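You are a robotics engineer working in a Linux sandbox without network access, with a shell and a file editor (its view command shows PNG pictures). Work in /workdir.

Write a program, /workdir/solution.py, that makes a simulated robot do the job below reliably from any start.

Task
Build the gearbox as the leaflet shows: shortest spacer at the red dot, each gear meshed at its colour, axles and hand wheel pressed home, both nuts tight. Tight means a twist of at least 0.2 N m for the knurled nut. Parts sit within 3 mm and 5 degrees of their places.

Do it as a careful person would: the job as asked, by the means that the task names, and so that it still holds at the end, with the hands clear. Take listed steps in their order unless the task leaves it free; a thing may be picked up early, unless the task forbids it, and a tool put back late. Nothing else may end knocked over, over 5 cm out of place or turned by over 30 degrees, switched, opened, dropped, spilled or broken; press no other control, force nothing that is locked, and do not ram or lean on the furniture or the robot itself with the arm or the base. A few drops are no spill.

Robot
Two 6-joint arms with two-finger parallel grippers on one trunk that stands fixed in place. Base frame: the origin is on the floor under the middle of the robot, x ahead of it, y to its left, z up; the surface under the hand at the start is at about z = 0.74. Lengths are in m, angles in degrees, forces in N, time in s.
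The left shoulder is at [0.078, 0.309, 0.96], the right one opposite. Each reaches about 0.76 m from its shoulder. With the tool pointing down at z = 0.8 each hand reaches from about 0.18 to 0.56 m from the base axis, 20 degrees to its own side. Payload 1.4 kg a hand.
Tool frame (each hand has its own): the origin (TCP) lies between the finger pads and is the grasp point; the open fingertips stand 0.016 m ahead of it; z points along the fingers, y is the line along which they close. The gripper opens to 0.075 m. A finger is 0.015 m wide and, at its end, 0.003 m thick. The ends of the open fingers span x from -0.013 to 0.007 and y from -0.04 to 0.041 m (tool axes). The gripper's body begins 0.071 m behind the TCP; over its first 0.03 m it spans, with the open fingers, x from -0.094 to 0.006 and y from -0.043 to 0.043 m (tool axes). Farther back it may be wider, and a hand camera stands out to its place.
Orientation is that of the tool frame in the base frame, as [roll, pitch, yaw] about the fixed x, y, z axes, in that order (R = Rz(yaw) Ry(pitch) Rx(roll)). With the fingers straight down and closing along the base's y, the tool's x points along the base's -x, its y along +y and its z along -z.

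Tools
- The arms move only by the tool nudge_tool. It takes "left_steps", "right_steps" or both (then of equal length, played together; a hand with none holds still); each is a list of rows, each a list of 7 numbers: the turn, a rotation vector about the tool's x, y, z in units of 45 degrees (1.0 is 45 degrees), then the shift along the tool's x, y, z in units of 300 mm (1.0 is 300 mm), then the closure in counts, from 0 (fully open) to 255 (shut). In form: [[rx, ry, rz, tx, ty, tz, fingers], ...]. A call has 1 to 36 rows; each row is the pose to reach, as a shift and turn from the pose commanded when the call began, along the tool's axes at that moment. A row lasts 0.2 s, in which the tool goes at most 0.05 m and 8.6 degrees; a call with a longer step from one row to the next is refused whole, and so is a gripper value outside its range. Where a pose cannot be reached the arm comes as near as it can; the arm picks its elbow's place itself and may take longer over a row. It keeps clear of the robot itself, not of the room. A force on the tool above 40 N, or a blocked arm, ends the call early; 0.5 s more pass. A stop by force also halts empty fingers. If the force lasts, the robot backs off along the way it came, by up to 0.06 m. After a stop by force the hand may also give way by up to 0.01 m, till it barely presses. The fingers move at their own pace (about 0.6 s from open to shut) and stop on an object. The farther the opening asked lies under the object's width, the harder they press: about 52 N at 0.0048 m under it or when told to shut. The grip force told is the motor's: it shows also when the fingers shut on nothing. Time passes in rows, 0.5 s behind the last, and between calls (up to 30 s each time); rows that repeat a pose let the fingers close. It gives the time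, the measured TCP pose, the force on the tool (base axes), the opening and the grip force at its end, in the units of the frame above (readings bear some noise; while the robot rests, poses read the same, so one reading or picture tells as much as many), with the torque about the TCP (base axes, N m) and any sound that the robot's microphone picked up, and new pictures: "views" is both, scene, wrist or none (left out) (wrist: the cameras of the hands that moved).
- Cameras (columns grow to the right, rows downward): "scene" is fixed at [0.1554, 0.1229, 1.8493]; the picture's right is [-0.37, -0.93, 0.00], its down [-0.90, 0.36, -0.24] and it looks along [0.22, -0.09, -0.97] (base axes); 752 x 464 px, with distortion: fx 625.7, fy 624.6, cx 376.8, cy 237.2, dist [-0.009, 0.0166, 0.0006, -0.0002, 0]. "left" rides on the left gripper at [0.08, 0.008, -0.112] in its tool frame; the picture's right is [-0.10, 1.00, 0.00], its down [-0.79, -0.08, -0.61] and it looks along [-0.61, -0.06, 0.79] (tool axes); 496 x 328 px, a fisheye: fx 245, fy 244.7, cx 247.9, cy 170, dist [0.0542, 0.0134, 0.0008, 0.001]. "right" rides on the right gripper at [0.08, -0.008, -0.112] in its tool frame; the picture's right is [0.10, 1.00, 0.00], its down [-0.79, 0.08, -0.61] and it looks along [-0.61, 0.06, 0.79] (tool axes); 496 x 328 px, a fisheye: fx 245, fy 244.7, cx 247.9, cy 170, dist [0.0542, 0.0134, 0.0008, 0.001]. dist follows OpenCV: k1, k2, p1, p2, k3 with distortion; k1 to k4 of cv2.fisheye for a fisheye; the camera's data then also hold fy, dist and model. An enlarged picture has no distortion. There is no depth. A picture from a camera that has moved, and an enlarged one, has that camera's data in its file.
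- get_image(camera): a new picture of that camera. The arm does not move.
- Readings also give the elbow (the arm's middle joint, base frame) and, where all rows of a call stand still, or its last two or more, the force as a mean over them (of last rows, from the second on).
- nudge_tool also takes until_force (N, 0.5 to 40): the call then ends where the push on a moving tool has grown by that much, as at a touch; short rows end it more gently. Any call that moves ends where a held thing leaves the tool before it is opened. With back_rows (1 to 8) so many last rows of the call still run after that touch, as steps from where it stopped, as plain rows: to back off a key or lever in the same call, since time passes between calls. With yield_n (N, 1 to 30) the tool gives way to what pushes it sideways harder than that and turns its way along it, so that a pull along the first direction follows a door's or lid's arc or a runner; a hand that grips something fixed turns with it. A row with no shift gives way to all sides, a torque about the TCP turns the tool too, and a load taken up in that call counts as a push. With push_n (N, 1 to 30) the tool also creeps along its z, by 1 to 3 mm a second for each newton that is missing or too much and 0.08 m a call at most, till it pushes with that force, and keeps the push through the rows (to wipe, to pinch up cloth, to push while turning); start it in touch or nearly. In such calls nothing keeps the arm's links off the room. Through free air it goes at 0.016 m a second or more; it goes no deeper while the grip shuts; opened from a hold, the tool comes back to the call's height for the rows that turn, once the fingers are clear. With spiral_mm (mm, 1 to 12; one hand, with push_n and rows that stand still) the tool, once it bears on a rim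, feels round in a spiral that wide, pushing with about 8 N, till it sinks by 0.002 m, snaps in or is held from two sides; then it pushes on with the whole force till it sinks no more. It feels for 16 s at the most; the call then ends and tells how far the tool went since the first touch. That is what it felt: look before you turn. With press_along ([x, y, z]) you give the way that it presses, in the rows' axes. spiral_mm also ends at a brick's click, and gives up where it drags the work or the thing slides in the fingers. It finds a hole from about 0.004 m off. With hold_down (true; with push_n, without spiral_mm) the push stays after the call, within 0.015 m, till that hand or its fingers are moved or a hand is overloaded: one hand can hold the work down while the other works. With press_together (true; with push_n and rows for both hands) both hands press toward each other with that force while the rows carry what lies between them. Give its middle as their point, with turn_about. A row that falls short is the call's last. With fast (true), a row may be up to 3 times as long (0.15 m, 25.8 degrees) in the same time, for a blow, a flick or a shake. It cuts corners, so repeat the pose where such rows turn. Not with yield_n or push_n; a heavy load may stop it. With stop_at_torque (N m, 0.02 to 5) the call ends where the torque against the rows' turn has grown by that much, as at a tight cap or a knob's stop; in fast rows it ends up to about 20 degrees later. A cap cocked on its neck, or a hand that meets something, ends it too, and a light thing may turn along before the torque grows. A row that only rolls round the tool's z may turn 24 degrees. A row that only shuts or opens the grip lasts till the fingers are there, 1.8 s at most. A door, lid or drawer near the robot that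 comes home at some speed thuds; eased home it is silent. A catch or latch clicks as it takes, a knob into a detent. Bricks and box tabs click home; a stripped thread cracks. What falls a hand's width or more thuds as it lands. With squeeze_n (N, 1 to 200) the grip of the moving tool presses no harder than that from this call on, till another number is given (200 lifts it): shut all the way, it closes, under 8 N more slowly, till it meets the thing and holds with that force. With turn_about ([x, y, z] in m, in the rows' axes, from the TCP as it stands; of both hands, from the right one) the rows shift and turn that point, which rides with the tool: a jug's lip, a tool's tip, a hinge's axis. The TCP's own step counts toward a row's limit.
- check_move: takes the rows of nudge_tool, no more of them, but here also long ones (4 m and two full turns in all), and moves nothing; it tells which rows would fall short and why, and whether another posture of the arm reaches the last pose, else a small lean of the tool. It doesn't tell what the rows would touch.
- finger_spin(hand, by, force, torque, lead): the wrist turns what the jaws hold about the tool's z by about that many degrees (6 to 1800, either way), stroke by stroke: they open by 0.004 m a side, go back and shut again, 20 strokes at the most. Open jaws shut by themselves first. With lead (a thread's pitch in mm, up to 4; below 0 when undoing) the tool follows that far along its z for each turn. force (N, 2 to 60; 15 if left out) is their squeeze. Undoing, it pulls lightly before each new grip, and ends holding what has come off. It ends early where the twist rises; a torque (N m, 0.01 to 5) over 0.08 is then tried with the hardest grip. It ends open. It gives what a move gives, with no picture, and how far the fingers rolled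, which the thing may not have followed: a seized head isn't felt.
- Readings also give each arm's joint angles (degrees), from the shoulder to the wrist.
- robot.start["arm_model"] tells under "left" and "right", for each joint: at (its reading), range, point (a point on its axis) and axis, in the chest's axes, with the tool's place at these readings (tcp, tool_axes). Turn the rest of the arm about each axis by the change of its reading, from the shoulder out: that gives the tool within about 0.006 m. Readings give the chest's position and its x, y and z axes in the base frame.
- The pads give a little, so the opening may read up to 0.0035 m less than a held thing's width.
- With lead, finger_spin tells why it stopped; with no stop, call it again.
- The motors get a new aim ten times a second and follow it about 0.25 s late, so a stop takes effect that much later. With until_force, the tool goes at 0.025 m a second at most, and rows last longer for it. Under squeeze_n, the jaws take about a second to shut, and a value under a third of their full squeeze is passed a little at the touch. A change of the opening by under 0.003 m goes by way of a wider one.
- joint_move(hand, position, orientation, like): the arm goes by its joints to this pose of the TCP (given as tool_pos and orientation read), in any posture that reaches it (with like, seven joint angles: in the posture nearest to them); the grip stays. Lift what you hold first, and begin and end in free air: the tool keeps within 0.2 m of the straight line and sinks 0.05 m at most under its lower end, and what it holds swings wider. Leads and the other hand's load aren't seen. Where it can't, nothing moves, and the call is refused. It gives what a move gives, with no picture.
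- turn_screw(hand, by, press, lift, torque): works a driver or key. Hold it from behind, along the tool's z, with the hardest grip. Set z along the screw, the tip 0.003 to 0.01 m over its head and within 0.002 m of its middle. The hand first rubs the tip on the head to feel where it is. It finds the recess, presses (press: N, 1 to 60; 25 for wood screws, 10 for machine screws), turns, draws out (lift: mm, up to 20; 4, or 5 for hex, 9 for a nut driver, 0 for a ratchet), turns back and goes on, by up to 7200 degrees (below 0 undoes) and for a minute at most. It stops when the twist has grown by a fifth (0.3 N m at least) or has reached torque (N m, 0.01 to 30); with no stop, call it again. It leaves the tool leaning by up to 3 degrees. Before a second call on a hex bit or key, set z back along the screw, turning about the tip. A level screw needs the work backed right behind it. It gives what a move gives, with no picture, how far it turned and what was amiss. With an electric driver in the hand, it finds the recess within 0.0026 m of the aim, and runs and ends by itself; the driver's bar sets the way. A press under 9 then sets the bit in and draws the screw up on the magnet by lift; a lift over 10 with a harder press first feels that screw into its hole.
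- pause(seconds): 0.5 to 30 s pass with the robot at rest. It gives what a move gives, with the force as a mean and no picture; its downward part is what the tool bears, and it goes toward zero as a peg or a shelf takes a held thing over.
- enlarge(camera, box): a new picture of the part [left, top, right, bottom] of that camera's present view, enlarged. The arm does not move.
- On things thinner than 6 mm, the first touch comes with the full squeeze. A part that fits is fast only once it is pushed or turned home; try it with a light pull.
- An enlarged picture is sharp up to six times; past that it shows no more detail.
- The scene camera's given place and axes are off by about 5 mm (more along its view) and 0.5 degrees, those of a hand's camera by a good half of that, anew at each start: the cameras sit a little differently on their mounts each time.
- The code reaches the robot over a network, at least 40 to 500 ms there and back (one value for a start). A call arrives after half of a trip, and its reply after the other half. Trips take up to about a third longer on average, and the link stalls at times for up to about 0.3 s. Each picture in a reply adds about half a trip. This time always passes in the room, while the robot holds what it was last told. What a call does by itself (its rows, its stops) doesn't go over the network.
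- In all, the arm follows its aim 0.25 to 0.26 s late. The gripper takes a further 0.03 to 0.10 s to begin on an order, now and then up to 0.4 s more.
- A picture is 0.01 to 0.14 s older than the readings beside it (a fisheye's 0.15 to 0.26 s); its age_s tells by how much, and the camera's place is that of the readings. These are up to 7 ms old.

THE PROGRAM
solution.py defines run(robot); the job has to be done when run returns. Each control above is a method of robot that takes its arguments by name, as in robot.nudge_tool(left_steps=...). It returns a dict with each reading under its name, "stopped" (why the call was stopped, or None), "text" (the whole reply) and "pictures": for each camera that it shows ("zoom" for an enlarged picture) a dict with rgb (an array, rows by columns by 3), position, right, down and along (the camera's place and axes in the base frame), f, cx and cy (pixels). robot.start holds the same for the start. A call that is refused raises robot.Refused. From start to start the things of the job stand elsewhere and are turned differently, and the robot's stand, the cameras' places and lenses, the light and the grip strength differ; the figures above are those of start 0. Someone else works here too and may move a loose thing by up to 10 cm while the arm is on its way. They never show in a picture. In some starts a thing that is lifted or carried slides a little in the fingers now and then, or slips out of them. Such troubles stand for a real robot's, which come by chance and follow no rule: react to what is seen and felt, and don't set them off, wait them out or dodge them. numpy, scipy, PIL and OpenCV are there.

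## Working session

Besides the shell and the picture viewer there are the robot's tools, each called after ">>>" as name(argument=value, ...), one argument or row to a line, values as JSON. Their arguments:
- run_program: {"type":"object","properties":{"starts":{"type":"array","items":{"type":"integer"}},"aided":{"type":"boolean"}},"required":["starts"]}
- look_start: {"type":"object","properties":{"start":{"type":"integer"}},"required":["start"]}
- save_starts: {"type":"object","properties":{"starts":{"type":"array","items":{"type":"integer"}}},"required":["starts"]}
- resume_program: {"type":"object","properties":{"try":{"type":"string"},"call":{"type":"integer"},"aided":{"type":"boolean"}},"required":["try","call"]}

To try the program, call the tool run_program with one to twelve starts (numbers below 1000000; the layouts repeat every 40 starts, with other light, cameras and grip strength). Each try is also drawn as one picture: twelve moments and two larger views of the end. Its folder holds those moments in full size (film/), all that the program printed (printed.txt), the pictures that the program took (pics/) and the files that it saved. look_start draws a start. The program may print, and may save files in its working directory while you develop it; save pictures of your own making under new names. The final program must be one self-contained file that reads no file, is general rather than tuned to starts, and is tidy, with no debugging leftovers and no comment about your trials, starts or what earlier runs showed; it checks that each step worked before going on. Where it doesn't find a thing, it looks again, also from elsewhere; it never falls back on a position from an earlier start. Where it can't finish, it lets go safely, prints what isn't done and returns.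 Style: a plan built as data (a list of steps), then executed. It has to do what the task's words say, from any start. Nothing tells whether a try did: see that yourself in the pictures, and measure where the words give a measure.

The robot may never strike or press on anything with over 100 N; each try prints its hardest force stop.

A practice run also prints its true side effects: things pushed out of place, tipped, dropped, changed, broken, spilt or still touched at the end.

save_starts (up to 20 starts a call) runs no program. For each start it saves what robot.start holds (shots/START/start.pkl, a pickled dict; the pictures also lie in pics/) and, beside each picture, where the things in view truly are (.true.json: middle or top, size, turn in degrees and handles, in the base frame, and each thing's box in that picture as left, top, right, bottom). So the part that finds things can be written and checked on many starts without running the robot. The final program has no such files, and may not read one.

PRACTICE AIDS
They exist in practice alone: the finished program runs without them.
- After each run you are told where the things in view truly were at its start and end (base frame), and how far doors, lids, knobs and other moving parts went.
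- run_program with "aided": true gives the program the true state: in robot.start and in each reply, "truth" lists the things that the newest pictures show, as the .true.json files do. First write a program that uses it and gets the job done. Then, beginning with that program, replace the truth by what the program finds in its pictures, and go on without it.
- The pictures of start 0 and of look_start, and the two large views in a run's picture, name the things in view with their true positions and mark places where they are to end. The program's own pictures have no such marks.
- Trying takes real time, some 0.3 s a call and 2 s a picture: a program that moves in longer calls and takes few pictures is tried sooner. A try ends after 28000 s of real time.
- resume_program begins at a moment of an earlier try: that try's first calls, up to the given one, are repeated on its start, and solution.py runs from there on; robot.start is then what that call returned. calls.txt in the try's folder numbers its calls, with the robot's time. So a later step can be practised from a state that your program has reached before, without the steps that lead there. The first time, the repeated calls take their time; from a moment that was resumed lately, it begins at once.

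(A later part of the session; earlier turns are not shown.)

```bash
cd /workdir; cat src/10_base.py src/20_arm.py
```

```text
"""Builds the gearbox with two arms, guided by the hand cameras.

The arms are first calibrated against the base plate, then the bench is surveyed, and the steps
of PLAN are carried out one by one, each checked in pictures before the next begins.
Lengths are in mm, angles in radians, and poses are 4 x 4 matrices in the robot's base frame.
"""
import itertools
from collections import namedtuple

import cv2
import numpy as np
from scipy.optimize import linear_sum_assignment
from scipy.spatial import ConvexHull
from scipy.spatial.transform import Rotation

DEG = np.pi / 180
TABLE = 740.0                   # heights of the bench top and of a tray's floor
TRAY = 744.0
PLATE = 22.0                    # thickness of the base plate
AXLE_X = (-60.45, -20.15, 20.15, 60.45)     # along the plate, from the red dot to the orange one
STUD_X = (-108.0, 108.0)
STUD_TOP = 82.0                 # heights over the plate
AXLE_TOP = 72.0
HUB_TOP = 82.0
THREAD = 6.4                    # how far a nut has to be screwed down, at one mm a turn
UP = np.array([0.0, 0.0, 1.0])


class Trouble(Exception):
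    """A step did not work out as it should."""


# ---------------------------------------------------------------- geometry

def rot(vector):
    return cv2.Rodrigues(np.asarray(vector, float))[0]


def rotvec(matrix):
    return Rotation.from_matrix(matrix[:3, :3]).as_rotvec()


def pose(place=(0, 0, 0), turn=None):
    result = np.eye(4)
    result[:3, 3] = place
    if turn is not None:
        result[:3, :3] = turn
    return result


def upright(x, y, z, yaw=0.0):
    return pose((x, y, z), rot(yaw * UP))


def twist(six):
    """The pose made of a shift (first three numbers) and a rotation vector (last three)."""
    return pose(six[:3], rot(six[3:]))


def untwist(matrix):
    return np.r_[matrix[:3, 3], rotvec(matrix)]


def inv(matrix):
    return pose(-matrix[:3, :3].T @ matrix[:3, 3], matrix[:3, :3].T)


def carry(matrix, points):
    return np.asarray(points, float) @ matrix[:3, :3].T + matrix[:3, 3]


def raised(matrix, height):
    return pose(height * UP) @ matrix


def turned(matrix, vector, about):
    """The pose turned by a rotation vector about a point, both given in the base frame."""
    return pose(about, rot(vector)) @ pose(-np.asarray(about)) @ matrix


def yaw_of(matrix):
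    return np.arctan2(matrix[1, 0], matrix[0, 0])


def tilt_of(matrix):
    return np.arccos(np.clip(matrix[2, 2], -1, 1))


def wrap(angle, period=2 * np.pi):
    return (angle + period / 2) % period - period / 2


def norm(vectors):
    return np.linalg.norm(vectors, axis=-1)


def unit(vectors):
    return vectors / (norm(vectors)[..., None] + 1e-12)


def radial(angles):
    angles = np.asarray(angles, float)
    return np.stack([np.cos(angles), np.sin(angles), np.zeros_like(angles)], -1)


def span(reach, step):
    count = int(round(reach / step))
    return step * np.arange(-count, count + 1)


def grid(*axes):
    return np.stack(np.meshgrid(*axes, indexing="ij"), -1).reshape(-1, len(axes)).astype(float)


class Solid:
    """A convex body, for telling what hides or touches what."""

    def __init__(self, corners):
        self.corners = np.asarray(corners, float)
        planes = np.unique(ConvexHull(self.corners).equations.round(6), axis=0)
        self.normals, self.offsets = planes[:, :3], planes[:, 3]

    def skin(self, step):
        """Points all over its surface."""
        points = []
        for face in self.corners[ConvexHull(self.corners).simplices]:
            shares = np.linspace(0, 1, 2 + int(2 * norm(np.ptp(face, axis=0)) / step))
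            shares = grid(shares, shares)
            points.append(face[0] + shares[shares.sum(1) < 1.001] @ (face[1:] - face[0]))
        points = np.vstack(points)
        _, some = np.unique(np.round(points / step), axis=0, return_index=True)
        return np.vstack([self.corners, points[some]])

    def blocks(self, eye, points, beyond=-0.8):
        """Whether the line of sight to each point, lengthened by `beyond`, meets the body."""
        rays = points - eye
        length = norm(rays)
        rate = (rays / length[:, None]) @ self.normals.T
        cross = -(self.normals @ eye + self.offsets) / np.where(rate == 0, 1e-12, rate)
        enter = np.where(rate < 0, cross, 0).max(1)
        leave = np.where(rate < 0, np.inf, cross).min(1)
        return enter < np.minimum(leave, length + beyond)


def block(xs, ys, zs):
    return Solid(grid(xs, ys, zs))


def drum(radius, low, high, x=0.0):
    ring = radius * radial(np.arange(16) * np.pi / 8)
    return Solid(np.vstack([ring + (x, 0, low), ring + (x, 0, high)]))


# ---------------------------------------------------------------- the arms

# The arm with its upper arm upright and its forearm level, from the foot of the first joint.
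JOINT_POINTS = np.array([[0, 0, 0], [20, 0, 40.9], [20, 0, 304.9], [265, 0, 364.9],
                         [265, 0, 290.9], [265, 0, 290.9]])
JOINT_AXES = np.array([[0, 0, 1], [0, 1, 0], [0, 1, 0], [0, 1, 0], [1, 0, 0], [0, 0, 1]], float)
JOINT_RANGE = DEG * np.array([[-120, 120], [-60, 118], [-48, 85], [-178, -2], [-88, 88],
                              [-118, 118]])
TOOL_DOWN = np.diag([-1.0, 1.0, -1.0])
TOOL_AT_ZERO = pose((221, 0, 124.6), TOOL_DOWN)
LINK_MASS = np.array([0.1, 1.2, 0.9, 0.45, 0.35, 0.7])
LINK_MIDDLE = np.array([[20, 0, 41], [20, 0, 173], [142, 0, 335], [285, 0, 328], [265, 0, 256],
                        [265, 0, 225]])
FULL_OPEN = 75.0
FINGERTIP = 14.5                # how far the fingers stand ahead of the tool's origin

# What an arm's readings leave out, each with its usual value and its spread: joint offsets, sag
# for each N m, the camera's shift and turn on its mount, and the shift and turn of the whole arm.
ERROR_MEAN = np.r_[np.zeros(6), DEG * np.array([0.045, 0.06, 0.45, 1.1]), np.zeros(9),
                   DEG * np.array([0, -0.8, 0])]
ERROR_SPREAD = np.r_[DEG * np.array([0.7, 1, 1, 4, 4, 4]), DEG * np.array([0.02, 0.06, 0.2, 0.5]),
                     [3, 3, 3], [0.3 * DEG] * 3, [12, 12, 8], DEG * np.array([0.2, 0.5, 0.1])]
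MOUNT_ERROR = slice(10, 16)


def link_poses(angles, foot):
    links, link = [], pose(foot)
    for angle, point, axis in zip(angles, JOINT_POINTS, JOINT_AXES):
        turn = rot(angle * axis)
        link = link @ pose(point - turn @ point, turn)
        links.append(link)
    return np.array(links)


def forward(angles, foot):
    return link_poses(angles, foot)[-1] @ TOOL_AT_ZERO


def inverse(tool, foot):
    """The joint angles for a tool pose; out of reach, the elbow comes out straight."""
    wrist = carry(tool, (-44, 0, -166.3)) - foot
    swing = np.arctan2(wrist[1], wrist[0])
    local = rot(-swing * UP) @ tool[:3, :3] @ TOOL_DOWN
    pitch = np.arctan2(local[0, 2], local[2, 2])
    out = np.hypot(wrist[0], wrist[1]) + 74 * np.sin(pitch) - 20
    high = wrist[2] + 74 * np.cos(pitch) - 40.9
    upper, fore = 264.0, np.hypot(245, 60)
    bend = np.arccos(np.clip((out ** 2 + high ** 2 - upper ** 2 - fore ** 2) / (2 * upper * fore),
                             -1, 1))
    shoulder = np.arctan2(out, high) - np.arctan2(fore * np.sin(bend), upper + fore * np.cos(bend))
    elbow = bend - np.arctan2(245, 60)
    return np.array([swing, shoulder, elbow, pitch - shoulder - elbow,
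                     -np.arcsin(np.clip(local[1, 2], -1, 1)), np.arctan2(local[1, 0], local[1, 1])])


def joint_room(angles):
    return np.minimum(angles - JOINT_RANGE[:, 0], JOINT_RANGE[:, 1] - angles).min()


def gravity_torques(links):
    turns, places = links[:, :3, :3], links[:, :3, 3]
    middles, points, axes = (np.einsum("nij,nj->ni", turns, v)
                             for v in (LINK_MIDDLE, JOINT_POINTS, JOINT_AXES))
    lever = np.cumsum((LINK_MASS[:, None] * (middles + places))[::-1], 0)[::-1] \
        - np.cumsum(LINK_MASS[::-1])[::-1, None] * (points + places)
    return 9.81e-3 * (lever[:, 0] * axes[:, 1] - lever[:, 1] * axes[:, 0])


def true_tool(read, foot, error):
    """Where the tool really is when it is read at this pose."""
    angles = inverse(read, foot)
    links = link_poses(angles, foot)
    bent = angles + error[:6] + np.r_[0, error[6:10], 0] * gravity_torques(links)
    return pose(foot) @ twist(error[16:]) @ link_poses(bent, np.zeros(3))[-1] @ inv(links[-1]) @ read


def tool_turn(yaw, lean=0.0):
    """Fingers down, the camera facing toward `yaw`, the fingertips leant that way by `lean`."""
    return rot(yaw * UP) @ TOOL_DOWN @ rot((0, -lean, 0))


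def finger(side, *levels):
    """A piece of a finger, from (z, back edge, inner face, outer face) at each level."""
    return Solid([(x, side * y, z) for z, back, inner, outer in levels
                  for x in (back, 5.7) for y in (inner, outer)])


FINGER_LEVELS = ((FINGERTIP, -5.3, 0, 2.8), (-14.5, -31.3, 0.3, 8), (-44, -60, 2, 21),
                 (-50, -94, 0, 25), (-68, -94, 0, 28))
FINGERS = {side: [finger(side, *FINGER_LEVELS[i:i + 2]) for i in range(4)] for side in (-1, 1)}
HAND_BODY = [block((-94, 7), (-52, 52), (-62, -86)), drum(31, -200, -86, x=-44),
             block((-90, -44), (-20, 20), (-115, -86))]
CAMERA_STALK = block((-15, 94), (-21, 21), (-126, -98))
WRIST_MOTOR = block((235, 365), (-35, 35), (258, 400))
HAND_CORNERS = np.vstack([solid.corners for solid in HAND_BODY + [CAMERA_STALK]])
DECK_FRONT, DECK_TOP = 166.0, 866.0     # the robot's body, on which the arms stand


def hand_solids(tool, width):
    solids = [(tool, solid) for solid in HAND_BODY]
    for side, pieces in FINGERS.items():
        at = tool @ pose((0, side * width / 2, 0))
        solids += [(at, piece) for piece in pieces]
    return solids


class Hand:
    """One arm with its gripper and camera. Its poses are true ones unless named `read`."""

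    def __init__(self, robot, name):
        self.robot, self.name = robot, name
        model, start = robot.start["arm_model"][name], robot.start
        self.side = np.sign(model["point"][0][1])
        chest = 1000 * np.round(start["chest position"], 3)
        self.foot = chest + 1000 * np.array(model["point"][0])
        self.lens = start["pictures"][name]
        self.error = ERROR_MEAN.copy()
        self.white = np.ones(3)         # the colour in which its camera shows white
        self.heard = []
        self.note(start)
        self.read = pose(chest + 1000 * np.array(model["tcp"]),
                         rot(rotvec(np.array(model["tool_axes"]).T)))
        self.read_mount = inv(self.read) @ camera_pose(self.lens)
        self.aim = self.read            # the pose last commanded, as it would be read
        self.aim_known = True           # false after a call that stopped or gave way
        self.opening = FULL_OPEN        # the opening last commanded
        self.holds = None               # the part in the fingers, and its pose in the tool's frame
        self.grip = None

    def note(self, reply):
        self.reply = reply
        self.heard += [line for line in reply["text"].splitlines() if line.startswith("heard")]
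        self.read = pose(1000 * np.array(reply[self.name + "_tool_pos"]), Rotation.from_euler(
            "xyz", reply[self.name + "_orientation"], degrees=True).as_matrix())
        self.width = 1000 * reply[self.name + "_grip_width"]
        self.force = np.array(reply.get(self.name + "_mean force", reply[self.name + "_ft_force"]))
        return reply

    @property
    def tool(self):
        return true_tool(self.read, self.foot, self.error)

    @property
    def mount(self):
        return self.read_mount @ twist(self.error[MOUNT_ERROR])

    def reading_for(self, tool):
        read = tool
        for _ in range(4):
            read = read @ inv(true_tool(read, self.foot, self.error)) @ tool
        return read

    def angles_for(self, tool):
        """Close to the joint angles that would be read with the tool at this pose."""
        mounted = inv(pose(self.foot) @ twist(self.error[16:])) @ tool
        sag = np.r_[0, self.error[6:10], 0] * (0, 10, 5, 0.3, 0, 0)
        return inverse(mounted, np.zeros(3)) - self.error[:6] - sag

    def room(self, tool):
        """How far the nearest joint stays from its end; none if the hand would meet the body."""
        angles = self.angles_for(tool)
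        x, _, z = carry(forward(angles, self.foot), HAND_CORNERS).T
        return joint_room(angles) if ((x > DECK_FRONT) | (z > DECK_TOP)).all() else 0.0

    def bearing(self, point):
        return np.arctan2(point[1] - self.foot[1], point[0] - self.foot[0])

    def send(self, aims, opening=None, **options):
        """Plays commanded poses, one to a row. Gives why the arm was stopped, or None."""
        if opening is not None:
            self.opening = float(np.clip(opening, 0, FULL_OPEN))
        closure = 255 * (1 - self.opening / FULL_OPEN)
        for first in range(0, len(aims), 36):
            chunk = aims[first:first + 36]
            steps = [untwist(inv(self.aim) @ aim) for aim in chunk]
            rows = [np.r_[s[3:] / (45 * DEG), s[:3] / 300, closure].tolist() for s in steps]
            reply = self.note(self.robot.nudge_tool(**{self.name + "_steps": rows}, **options))
            self.aim = chunk[-1]
            if reply["stopped"] or "out of reach" in reply["text"]:
                self.aim, self.aim_known = self.read, False
            if reply["stopped"]:
                return reply["stopped"]
        return None

    def move(self, *tools, step=25.0, opening=None, **options):
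        """Goes in straight lines through these poses, by `step` mm to a row at the most."""
        aims, last = [], self.aim
        for tool in tools:
            way = untwist(inv(last) @ self.reading_for(tool))
            count = 1 + int(max(norm(way[:3]) / step, norm(way[3:]) / min(7 * DEG, step * DEG)))
            aims += [last @ twist(way * (i + 1) / count) for i in range(count)]
            last = aims[-1]
        return self.send(aims + aims[-1:] * (step > 5), opening, **options)

    def take_aim(self):
        """In free air, gives the arm a commanded pose that is known exactly."""
        if not self.aim_known:
            self.note(self.robot.joint_move(
                hand=self.name, position=(self.aim[:3, 3] / 1000).tolist(),
                orientation=Rotation.from_matrix(self.aim[:3, :3]).as_euler("xyz", True).tolist()))
            self.aim_known = True

    def fingers(self, opening, **options):
        self.send([self.aim], opening, **options)

    def look(self, points=None, margin=4.0):
        """A picture: the whole view, or enlarged round these points of the base frame."""
        if points is None:
            data = self.robot.get_image(camera=self.name)["pictures"][self.name]
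        else:
            pixels = lens_pixels(self.lens, carry(inv(self.tool @ self.mount), points))
            size = np.array(self.lens["rgb"].shape[1::-1])
            half = np.minimum(np.maximum(np.ptp(pixels, axis=0) / 2 + margin, 42), size / 2)
            middle = np.clip((pixels.min(0) + pixels.max(0)) / 2, half, size - half)
            box = [int(round(v)) for v in np.r_[middle - half, middle + half]]
            data = self.robot.enlarge(camera=self.name, box=box)["pictures"]["zoom"]
        self.read = camera_pose(data) @ inv(self.read_mount)
        if self.holds:
            self.holds.pose = self.tool @ self.grip
        return Picture(data, self)
```

```bash
cd /workdir; cat src/30_vision.py src/40_shapes.py src/45_parts.py
```

```text
# ---------------------------------------------------------------- pictures

# Hue, its half width (degrees) and the least saturation of each paint, with white made neutral.
PAINTS = {"red": (0, 11, 0.5), "orange": (21, 10, 0.6), "brass": (40, 11, 0.58),
          "yellow": (50, 10, 0.6), "green": (125, 30, 0.3), "teal": (183, 17, 0.35),
          "blue": (221, 19, 0.4), "purple": (275, 30, 0.3), "wood": (40, 10, 0.2)}


def camera_pose(data):
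    axes = np.array([data["right"], data["down"], data["along"]], float).T
    return pose(1000 * np.array(data["position"]), rot(rotvec(axes)))


def lens_pixels(lens, points):
    """Pixels of points given in the camera's frame."""
    if lens.get("model") == "fisheye":
        off = np.hypot(points[..., 0], points[..., 1]) + 1e-9
        angle = np.arctan2(off, points[..., 2])
        scale = angle * np.polyval(np.r_[lens["dist"][::-1], 1], angle ** 2) / off
    else:
        scale = 1 / np.maximum(points[..., 2], 1e-3)
    return points[..., :2] * scale[..., None] * (lens["f"], lens.get("fy", lens["f"])) \
        + (lens["cx"], lens["cy"])


def sample(image, pixels):
    """Values of an image at an (n, m, 2) array of pixels."""
    pixels = np.clip(pixels, -9, 9999).astype(np.float32)
    return np.concatenate([cv2.remap(image, pixels[i:i + 30000], None, cv2.INTER_LINEAR,
                                     borderMode=cv2.BORDER_REPLICATE)
                           for i in range(0, len(pixels), 30000)])


def ramp(values, low, high):
    return np.clip((values - low) / (high - low), 0, 1)


def paint_key(rgb, paint):
    """An image that is about one higher on things of this paint than beside them."""
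    rgb = rgb.astype(np.float32)
    if paint == "white":
        return 3 * np.log(rgb.min(2) + 10)
    if paint == "black":
        return -1.1 * np.log(rgb.max(2) + 8)
    hue, saturation, value = cv2.split(cv2.cvtColor(rgb, cv2.COLOR_RGB2HSV))
    if paint == "grey":
        return ramp(saturation, 0.3, 0.2)
    middle, half, least = PAINTS[paint]
    return ramp(np.abs(wrap(hue - middle, 360)), half + 2, half - 2) \
        * ramp(saturation, least - 0.06, least + 0.06) * ramp(value, 12, 24)


def hidden(eye, points, solids, beyond=-0.8):
    """Which points lie behind any of these (pose, solid) pairs."""
    result = np.zeros(len(points), bool)
    for at, solid in solids:
        back = inv(at)
        result |= solid.blocks(carry(back, eye), carry(back, points), beyond)
    return result


class Picture:
    """A hand camera's picture, with the pose from which it was taken."""

    def __init__(self, data, hand):
        self.lens, self.hand, self.read, self.width = data, hand, hand.read, hand.width
        self.rgb = cv2.GaussianBlur(data["rgb"].astype(np.float32), (0, 0), 0.7)
        self.size = np.array(self.rgb.shape[1::-1])
        self.keys = {}
        self.place()

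    def place(self, shift=(0, 0, 0)):
        self.tool = pose(shift) @ true_tool(self.read, self.hand.foot, self.hand.error)
        self.camera = self.tool @ self.hand.mount
        self.eye = self.camera[:3, 3]

    def pixels(self, points):
        return lens_pixels(self.lens, carry(inv(self.camera), points))

    def pixel_size(self, point):
        return norm(point - self.eye) / self.lens["f"]

    def shows(self, points, solids=()):
        pixels = self.pixels(points)
        inside = ((pixels > 2) & (pixels < self.size - 3)).all(-1)
        return inside & ~hidden(self.eye, points, hand_solids(self.tool, self.width) + list(solids))

    def key(self, paint):
        if paint not in self.keys:
            self.keys[paint] = paint_key(self.rgb / self.hand.white, paint)
        return self.keys[paint]

    def open_view(self):
        """A mask of the pixels that its own hand does not hide."""
        mask = np.ones(self.rgb.shape[:2], np.uint8)
        for at, solid in hand_solids(self.tool, self.width):
            corners = carry(at, solid.corners)
            between = (corners[:, None] + corners).reshape(-1, 3) / 2
            cv2.fillConvexPoly(mask, cv2.convexHull(self.pixels(between).astype(np.int32)), 0)
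        return cv2.erode(mask, np.ones((7, 7)), borderValue=0)


# Points of edges, the way each edge runs, the way out of the thing, and whether it is its outline.
Edges = namedtuple("Edges", "points along outward outline")
Fit = namedtuple("Fit", "pose support information")


def joined(pieces):
    return Edges(*(np.concatenate(column) for column in zip(*pieces)))


def chosen(edges, mask):
    return Edges(*(column[mask] for column in edges))


def line_edges(start, end, outward, step=2.0, outline=True):
    start, end = np.asarray(start, float), np.asarray(end, float)
    count = max(1, int(round(norm(end - start) / step)))
    points = start + (np.arange(count)[:, None] + 0.5) / count * (end - start)
    return Edges(points, np.tile(unit(end - start), (count, 1)),
                 np.tile(unit(np.asarray(outward, float)), (count, 1)), np.full(count, outline))


def ring_edges(middle, radius, hole=False, outline=True, arc=(0, 2 * np.pi)):
    count = max(3, int((14 + 2 * radius) * (arc[1] - arc[0]) / (2 * np.pi)))
    out = radial(arc[0] + (np.arange(count) + 0.5) / count * (arc[1] - arc[0]))
    return Edges(middle + radius * out, np.cross(UP, out), -out if hole else out,
                 np.full(count, outline))


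def plate_edges(length, width, corner, height, step=4.0):
    pieces, x, y = [], length / 2, width / 2
    for quarter, (i, j) in enumerate(((1, 1), (-1, 1), (-1, -1), (1, -1))):
        pieces.append(ring_edges((i * (x - corner), j * (y - corner), height), corner,
                                 arc=(quarter * np.pi / 2, (quarter + 1) * np.pi / 2)))
    for s in (-1, 1):
        pieces.append(line_edges((corner - x, s * y, height), (x - corner, s * y, height),
                                 (0, s, 0), step))
        pieces.append(line_edges((s * x, corner - y, height), (s * x, y - corner, height),
                                 (s, 0, 0), step))
    return joined(pieces)


def edges_in_view(picture, shape, at, solids):
    """The shape's edges that the picture shows, their pixels, and their outward normals there."""
    edges = shape.edges(carry(inv(at), picture.eye))
    edges = chosen(edges, picture.shows(carry(at, edges.points), solids))
    pixels, ahead, outside = (picture.pixels(carry(at, edges.points + 0.05 * way))
                              for way in (0, edges.along, edges.outward))
    normals = unit((ahead - pixels)[:, ::-1] * (1, -1))
    normals *= np.where(((outside - pixels) * normals).sum(1) < 0, -1, 1)[:, None]
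    return edges, pixels, normals


def edge_weights(normals):
    """Weights by which the ends of a long thing count nearly as much as its sides."""
    weights = np.exp(8 * (normals @ normals.T - 1)).sum(1) ** -0.8
    return weights / weights.mean()


def outline_scores(picture, shape, at, shifts, slack, solids=()):
    """How well the outline shows (up to 1) with the shape shifted by each of `shifts`, and how
    many of its points are in view. An edge counts if it lies within `slack` of its place."""
    edges, _, normals = edges_in_view(picture, shape, at, solids)
    keep = np.flatnonzero(edges.outline)
    if len(keep) < 6:
        return np.zeros(len(shifts)), 0
    some = keep[np.linspace(0, len(keep) - 1, min(len(keep), 90)).astype(int)]
    pixels = picture.pixels(carry(at, edges.points[some]) + shifts[:, None])
    across = max(1.3, slack / picture.pixel_size(at[:3, 3])) * normals[some]
    if shape.paint == "steel":
        inner, outer, before, after = (np.log(sample(picture.rgb, pixels + s * way) + 10)
                                       for way in (across, across[:, ::-1] * (1, -1)) for s in (-1, 1))
        contrast = np.tanh(3 * norm(inner - outer)) - 0.7 * np.tanh(3 * norm(before - after))
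    else:
        key = picture.key(shape.paint)
        contrast = np.clip(sample(key, pixels - across) - sample(key, pixels + across), -1, 1)
    return np.average(contrast, 1, edge_weights(normals[some])), len(keep)


def shift_scores(pictures, shape, at, shifts, slack, solids=()):
    total = []
    for cue in shape.cues:
        scores, counts = zip(*(outline_scores(p, cue, at, shifts, slack, solids) for p in pictures))
        if sum(counts):
            total.append(np.average(scores, 0, counts))
    return np.mean(total, 0) if total else np.zeros(len(shifts))


def best_shift(pictures, shape, at, shifts, slack, solids=()):
    """The shifted pose whose outline shows best over all pictures, and its score."""
    scores = shift_scores(pictures, shape, at, shifts, slack, solids)
    return pose(shifts[scores.argmax()]) @ at, scores.max()


def find_edges(picture, shape, edges, pixels, normals, reach):
    """How far out along its normal each edge is seen (pixels), and whether it is seen at all."""
    steps = span(reach + 1.5, 0.5)
    places = pixels[:, None] + steps[:, None] * normals[:, None]
    colours = sample(picture.rgb, places)
    change = norm(colours[:, 4:] - colours[:, :-4])
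    strength = change / (colours[:, 2:-2].max(2) + 25)
    if shape.paint != "steel":
        key = sample(picture.key(shape.paint), places[:, :-4] - 1.5 * normals[:, None]) \
            - sample(picture.key(shape.paint), places[:, 4:] + 1.5 * normals[:, None])
        strength *= np.where(edges.outline[:, None], ramp(key, 0, 0.3), 1)
    peak = (change[:, 1:-1] >= change[:, :-2]) & (change[:, 1:-1] > change[:, 2:])
    merit = peak * np.tanh(strength[:, 1:-1] / 0.25) * (1 - 0.4 * (steps[3:-3] / reach) ** 2)
    row, best = np.arange(len(pixels)), merit.argmax(1) + 1
    before, here, after = (change[row, best + i] for i in (-1, 0, 1))
    between = np.clip(0.5 * (before - after) / np.minimum(before - 2 * here + after, -1e-6), -1, 1)
    return steps[2:-2][best] + 0.5 * between, peak[row, best - 1] & (strength[row, best] > 0.07)


def fit(pictures, shape, at, spread, reaches, solids=(), start=None, trust=1.0):
    """Fits the shape's pose to its edges, beginning at `start`. `spread` says how far from `at` it
    may lie, along and about its own axes, and `reaches` how far edges are sought in each round.
    The support is the share of the edges in view that were found."""
    size = 6 + 2 * len(pictures)
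    weak = np.r_[spread, [0.3 if len(pictures) > 1 else 1e-4] * (size - 6)]
    prior = np.diag(1 / np.maximum(weak, 1e-6) ** 2)
    state = np.zeros(size)
    if start is not None:
        state[:6] = untwist(inv(at) @ start)
    for reach in reaches:
        now, columns, total = at @ twist(state[:6]), [], 0
        for i, picture in enumerate(pictures):
            edges, pixels, normals = edges_in_view(picture, shape, now, solids)
            if len(pixels) < 4:
                continue
            grain, own = picture.pixel_size(now[:3, 3]), slice(6 + 2 * i, 8 + 2 * i)
            width = max(2.0, reach / grain)
            miss, seen = find_edges(picture, shape, edges, pixels + state[own] / grain, normals, width)
            row = np.zeros((len(pixels), size))
            row[:, own] = normals / grain
            for j, nudge in enumerate(1e-4 * np.eye(6)):
                moved = picture.pixels(carry(at @ twist(state[:6] + nudge), edges.points))
                row[:, j] = ((moved - pixels) * normals).sum(1) / 1e-4
            columns.append((row[seen], miss[seen], np.full(seen.sum(), width / 4),
                            edge_weights(normals)[seen]))
            total += len(pixels)
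        if total < 10:
            return Fit(at, 0.0, np.zeros((6, 6)))
        rows, misses, grains, shares = (np.concatenate(column) for column in zip(*columns))
        change = np.zeros(size)
        for soft in (4, 2, 1.5, 1, 1, 1):
            weights = trust / ((soft * grains) ** 2 + (misses - rows @ change) ** 2)
            information = rows.T @ (weights[:, None] * rows)
            change = np.linalg.solve(information + prior, rows.T @ (weights * misses) - prior @ state)
        state += change
    support = shares[np.abs(misses - rows @ change) < 2 * grains].sum() / total
    return Fit(at @ twist(state[:6]), support, information[:6, :6])


# ---------------------------------------------------------------- shapes

class Shape:
    """A rigid thing: its paint, its convex pieces, and the edges that it shows to an eye."""

    def __init__(self, paint, solids, edges=None):
        self.paint, self.solids, self.fixed_edges = paint, solids, edges
        self.corners = np.vstack([solid.corners for solid in solids])
        self.height = self.corners[:, 2].max()
        self.cues = [self]              # the outlines by which it is sought

    def all_edges(self, eye):
        return self.fixed_edges

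    def edges(self, eye):
        edges = self.all_edges(eye)
        own = [(np.eye(4), solid) for solid in self.solids]
        return chosen(edges, ~hidden(eye, edges.points + 0.1 * edges.outward, own))


class Round(Shape):
    """A stack of drums (radius, foot, top) on one axis, with circles (radius, height) on top."""

    def __init__(self, paint, drums, circles=(), chamfer=0.0):
        self.drums = [(radius, foot + chamfer, top - chamfer) for radius, foot, top in drums]
        super().__init__(paint, [Solid(np.vstack([drum(*d).corners, drum(r - chamfer, *z).corners]))
                                 for d, (r, *z) in zip(self.drums, drums)])
        self.circles, self.radius = circles, max(d[0] for d in drums)

    def all_edges(self, eye):
        pieces = [ring_edges(height * UP, radius, outline=False) for radius, height in self.circles]
        facing = np.arctan2(eye[1], eye[0])
        for radius, foot, top in self.drums:
            half = np.arccos(min(1.0, radius / np.hypot(eye[0], eye[1])))
            near, far = (facing - half, facing + half), (facing + half, facing - half + 2 * np.pi)
            for level, open_face in ((top, eye[2] > top), (foot, eye[2] < foot)):
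                if open_face:
                    pieces.append(ring_edges(level * UP, radius, arc=far))
                if half > 0:
                    pieces.append(ring_edges(level * UP, radius, outline=not open_face, arc=near))
            for out in radial(near) if half > 0 else ():
                pieces.append(line_edges(radius * out + foot * UP, radius * out + top * UP, out))
        edges = joined(pieces)
        own = [(np.eye(4), solid) for solid in self.solids]
        backed = hidden(eye, edges.points + 0.6 * edges.outward, own, beyond=200)
        return edges._replace(outline=edges.outline & ~backed)


class Rod(Round):
    """A steel rod with chamfered ends. It is sought by its cap as much as by its sides."""

    def __init__(self, radius, length, chamfer):
        super().__init__("steel", [(radius, 0, length)], [(radius - chamfer, length)], chamfer)
        self.cues = [self, Shape("steel", self.solids, joined(
            [ring_edges(length * UP, radius - chamfer), ring_edges((length - chamfer) * UP, radius)]))]


def spacer(length):
    return Round("black", [(7, 0, length)], [(6.5, length), (4.9, length)], 0.5)


Teeth = namedtuple("Teeth", "count root top")
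WHEEL_TEETH = Teeth(28, 25.4, 8.0)
PINION_TEETH = Teeth(12, 9.4, 22.0)
TOOTH = 4.2                     # a tooth's length


def tooth_edges(teeth):
    """The rim of a toothed wheel's upper face; one tooth points along x."""
    pieces, pitch, half = [], 2 * np.pi / teeth.count, 1.3 / teeth.root
    for angle in pitch * np.arange(teeth.count):
        pieces.append(ring_edges(teeth.top * UP, teeth.root, outline=False,
                                 arc=(angle + half, angle + pitch - half)))
    return joined(pieces)


class Gear(Shape):
    """A toothed wheel that carries a pinion or a plain hub."""

    def __init__(self, paint, hub=None):
        self.teeth = [WHEEL_TEETH] if hub else [WHEEL_TEETH, PINION_TEETH]
        self.hub = Round(paint, [hub], [(4.9, hub[2])]) if hub else None
        rims = [tooth_edges(teeth) for teeth in self.teeth]
        if not hub:
            rims.append(ring_edges(PINION_TEETH.top * UP, 4.3, hole=True, outline=False))

        def drums(tooth):
            return [(WHEEL_TEETH.root + tooth, 0, WHEEL_TEETH.top),
                    hub or (PINION_TEETH.root + tooth, WHEEL_TEETH.top, PINION_TEETH.top)]
        super().__init__(paint, [drum(*d) for d in drums(TOOTH)], joined(rims))
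        self.cues = [Round(paint, drums(0.7 * TOOTH))]
        self.radius = WHEEL_TEETH.root + TOOTH

    def all_edges(self, eye):
        if not self.hub:
            return self.fixed_edges
        edges = joined([self.fixed_edges, self.hub.all_edges(eye)])
        return edges._replace(outline=edges.outline & False)

    def phased(self, picture, at, solids=()):
        """The pose turned about its axis so that the teeth lie as the picture shows them."""
        turns, colours = np.arange(0, 90, 0.25) * DEG, np.log(picture.rgb + 10)
        merit = np.zeros(len(turns))
        solids = list(solids) + [(at, solid) for solid in self.solids]
        angles = np.arange(0, 360, 1.0) * DEG
        for teeth in self.teeth:
            face, ring = (carry(at, (teeth.root + out) * radial(angles) + (teeth.top + 0.05) * UP)
                          for out in (-1.5, 1.6))
            seen = picture.shows(ring, solids) & picture.shows(face, solids)
            if seen.sum() < 40:
                continue
            face, ring = sample(colours, picture.pixels(np.array([face[seen], ring[seen]])))
            flat = np.exp(-norm(face - ring) / 0.25)
            wave = ((flat - flat.mean()) * np.exp(1j * teeth.count * angles[seen])).mean()
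            merit += (wave * np.exp(-1j * teeth.count * turns)).real
        return at @ upright(0, 0, 0, wrap(turns[merit.argmax()], np.pi / 2))


def finger_edges(width):
    pieces = []
    for side in (-1, 1):
        def at(x, thick, z):
            return x, side * (width / 2 + thick), z
        pieces += [line_edges(at(5.7, 3.0, 12), at(5.7, 7.9, -14.5), (0, side, 0)),
                   line_edges(at(5.7, 7.9, -14.5), at(5.7, 18.7, -40), (0, side, 0)),
                   line_edges(at(-6.9, 0, 12), at(-19.4, 0, -1.5), (0, -side, 0)),
                   line_edges(at(-19.4, 0.05, -1.5), at(-47.4, 2.05, -32), (0, -side, 0)),
                   line_edges(at(5.7, 0.4, 13.7), at(5.7, 2.2, 13.7), UP, 0.4)]
    return joined(pieces)


BASE = Shape("white", [block((-123, 123), (-38, 38), (-PLATE, -0.1))]
             + [drum(3, 0, STUD_TOP, x) for x in STUD_X],
             joined([plate_edges(250, 80, 12.3, 0)]
                    + [ring_edges((x, -31, 0), 5.95, hole=True) for x in AXLE_X]
                    + [ring_edges((x, 0, 0), 4.0, hole=True) for x in AXLE_X]))
BASE_RIM = Shape("white", BASE.solids[:1], plate_edges(250, 80, 12.3, 0))
AXLE = Rod(4, 88, 1.5)
STUD = Rod(3, STUD_TOP, 1.1)
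PILLAR = Round("yellow", [(10, 0, 62)], [(9.5, 62), (3.9, 62)], 0.5)
NUT = Round("brass", [(12.35, 3, 13)], [(3.9, 13)])
HAND_WHEEL = Round("purple", [(21.6, 0, 16)])
BRIDGE = Shape("teal", [block((-117, 117), (-16.8, 16.8), (0, 5.9))],
               joined([plate_edges(236, 34, 5, 6)]
                      + [ring_edges((x, 0, 6), radius, hole=True, outline=False) for x, radius
                         in zip(STUD_X + AXLE_X, (3.8, 3.8, 4.8, 4.8, 4.8, 10))]))
SOCKETS = grid((81,), (-87.5, -32.5, 22.5, 77.5), (TRAY - TABLE,))
TRAY_RIM = Shape("grey", [block((-125, 125), (-125, 125), (0, TRAY - TABLE))]
                 + [block(*sides[::order], (0, 9)) for order in (-1, 1) for sides in
                    (((-125, -120), (-125, 125)), ((120, 125), (-125, 125)))],
                 plate_edges(250, 250, 10, 6, 8))
AXLE_RACK = [block((x - 7, x + 7), (y - 7, y + 7), (0, 26)) for x, y, _ in SOCKETS] \
    + [block((6, 12), (y - 3, y + 3), (0, 12)) for _, y, _ in SOCKETS] \
    + [block(xs, (y - 5, y + 5), (0, top)) for y in (-35, 25)
       for xs, top in (((-97, -51), 15.5), ((-97, -92), 21), ((-56, -51), 21))]
GEAR_RACK = [block((82, 88), (y - 3, y + 3), (0, 18)) for y in (-85, -20)]
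LEAFLET = Shape("grey", [block((0.4 * z, 180), (-212, 212), (0, z + 20)) for z in range(0, 280, 20)],
                joined([line_edges((0, -210, 2), (0, 210, 2), (-1, 0, 0), 8)]
                       + [line_edges((0, y, 2), (40, y, 102), (0, y, 0), 5) for y in (-212, 212)]))


# ---------------------------------------------------------------- the parts and the plan

# A kind of part: how many there are, its width in the fingers, and how far above its foot the
# fingertips end when they hold it.
Kind = namedtuple("Kind", "shape count width tips")
KINDS = {
    "axle": Kind(AXLE, 4, 8, 60),
    "12 mm spacer": Kind(spacer(12), 1, 14, 3),
    "24 mm spacer": Kind(spacer(24), 1, 14, 11),
    "36 mm spacer": Kind(spacer(36), 1, 14, 20),
    "48 mm spacer": Kind(spacer(48), 1, 14, 30),
    "red gear": Kind(Gear("red"), 1, 26.3, 10),
    "blue gear": Kind(Gear("blue"), 1, 26.3, 10),
    "green gear": Kind(Gear("green"), 1, 26.3, 10),
    "orange gear": Kind(Gear("orange", hub=(9, 8, 34)), 1, 18, 16),
    "pillar": Kind(PILLAR, 2, 20, 38),
    "bridge": Kind(BRIDGE, 1, 34, -7),
    "nut": Kind(NUT, 2, 26, 3),
    "hand wheel": Kind(HAND_WHEEL, 1, 44, 3),
}


class Part:
    def __init__(self, name, at):
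        self.name, self.kind, self.shape = name, KINDS[name], KINDS[name].shape
        self.pose = at                  # where it was last seen
        self.rest = at                  # where it last stood loose
        self.seat = None                # once it is mounted, its pose on the base plate


# A step: the part, its place along the plate, the heights of its foot over the plate where it
# first meets what it goes onto and where it ends, and how it is brought home.
Step = namedtuple("Step", "part x entry level action")
PLAN = [Step("axle", x, 0, AXLE_TOP - AXLE.height, "press") for x in AXLE_X] + [
    Step("12 mm spacer", AXLE_X[0], AXLE_TOP, 0, "slide"),
    Step("24 mm spacer", AXLE_X[1], AXLE_TOP, 0, "slide"),
    Step("36 mm spacer", AXLE_X[2], AXLE_TOP, 0, "slide"),
    Step("48 mm spacer", AXLE_X[3], AXLE_TOP, 0, "slide"),
    Step("red gear", AXLE_X[0], AXLE_TOP, 12, "slide"),
    Step("blue gear", AXLE_X[1], AXLE_TOP, 24, "mesh"),
    Step("green gear", AXLE_X[2], AXLE_TOP, 36, "mesh"),
    Step("orange gear", AXLE_X[3], AXLE_TOP, 48, "mesh"),
    Step("pillar", STUD_X[0], STUD_TOP, 0, "slide"),
    Step("pillar", STUD_X[1], STUD_TOP, 0, "slide"),
    Step("bridge", 0, STUD_TOP, 62, "slide"),
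    Step("nut", STUD_X[0], STUD_TOP, 68, "screw"),
    Step("nut", STUD_X[1], STUD_TOP, 68, "screw"),
    Step("hand wheel", AXLE_X[3], HUB_TOP, 72, "press"),
]
```

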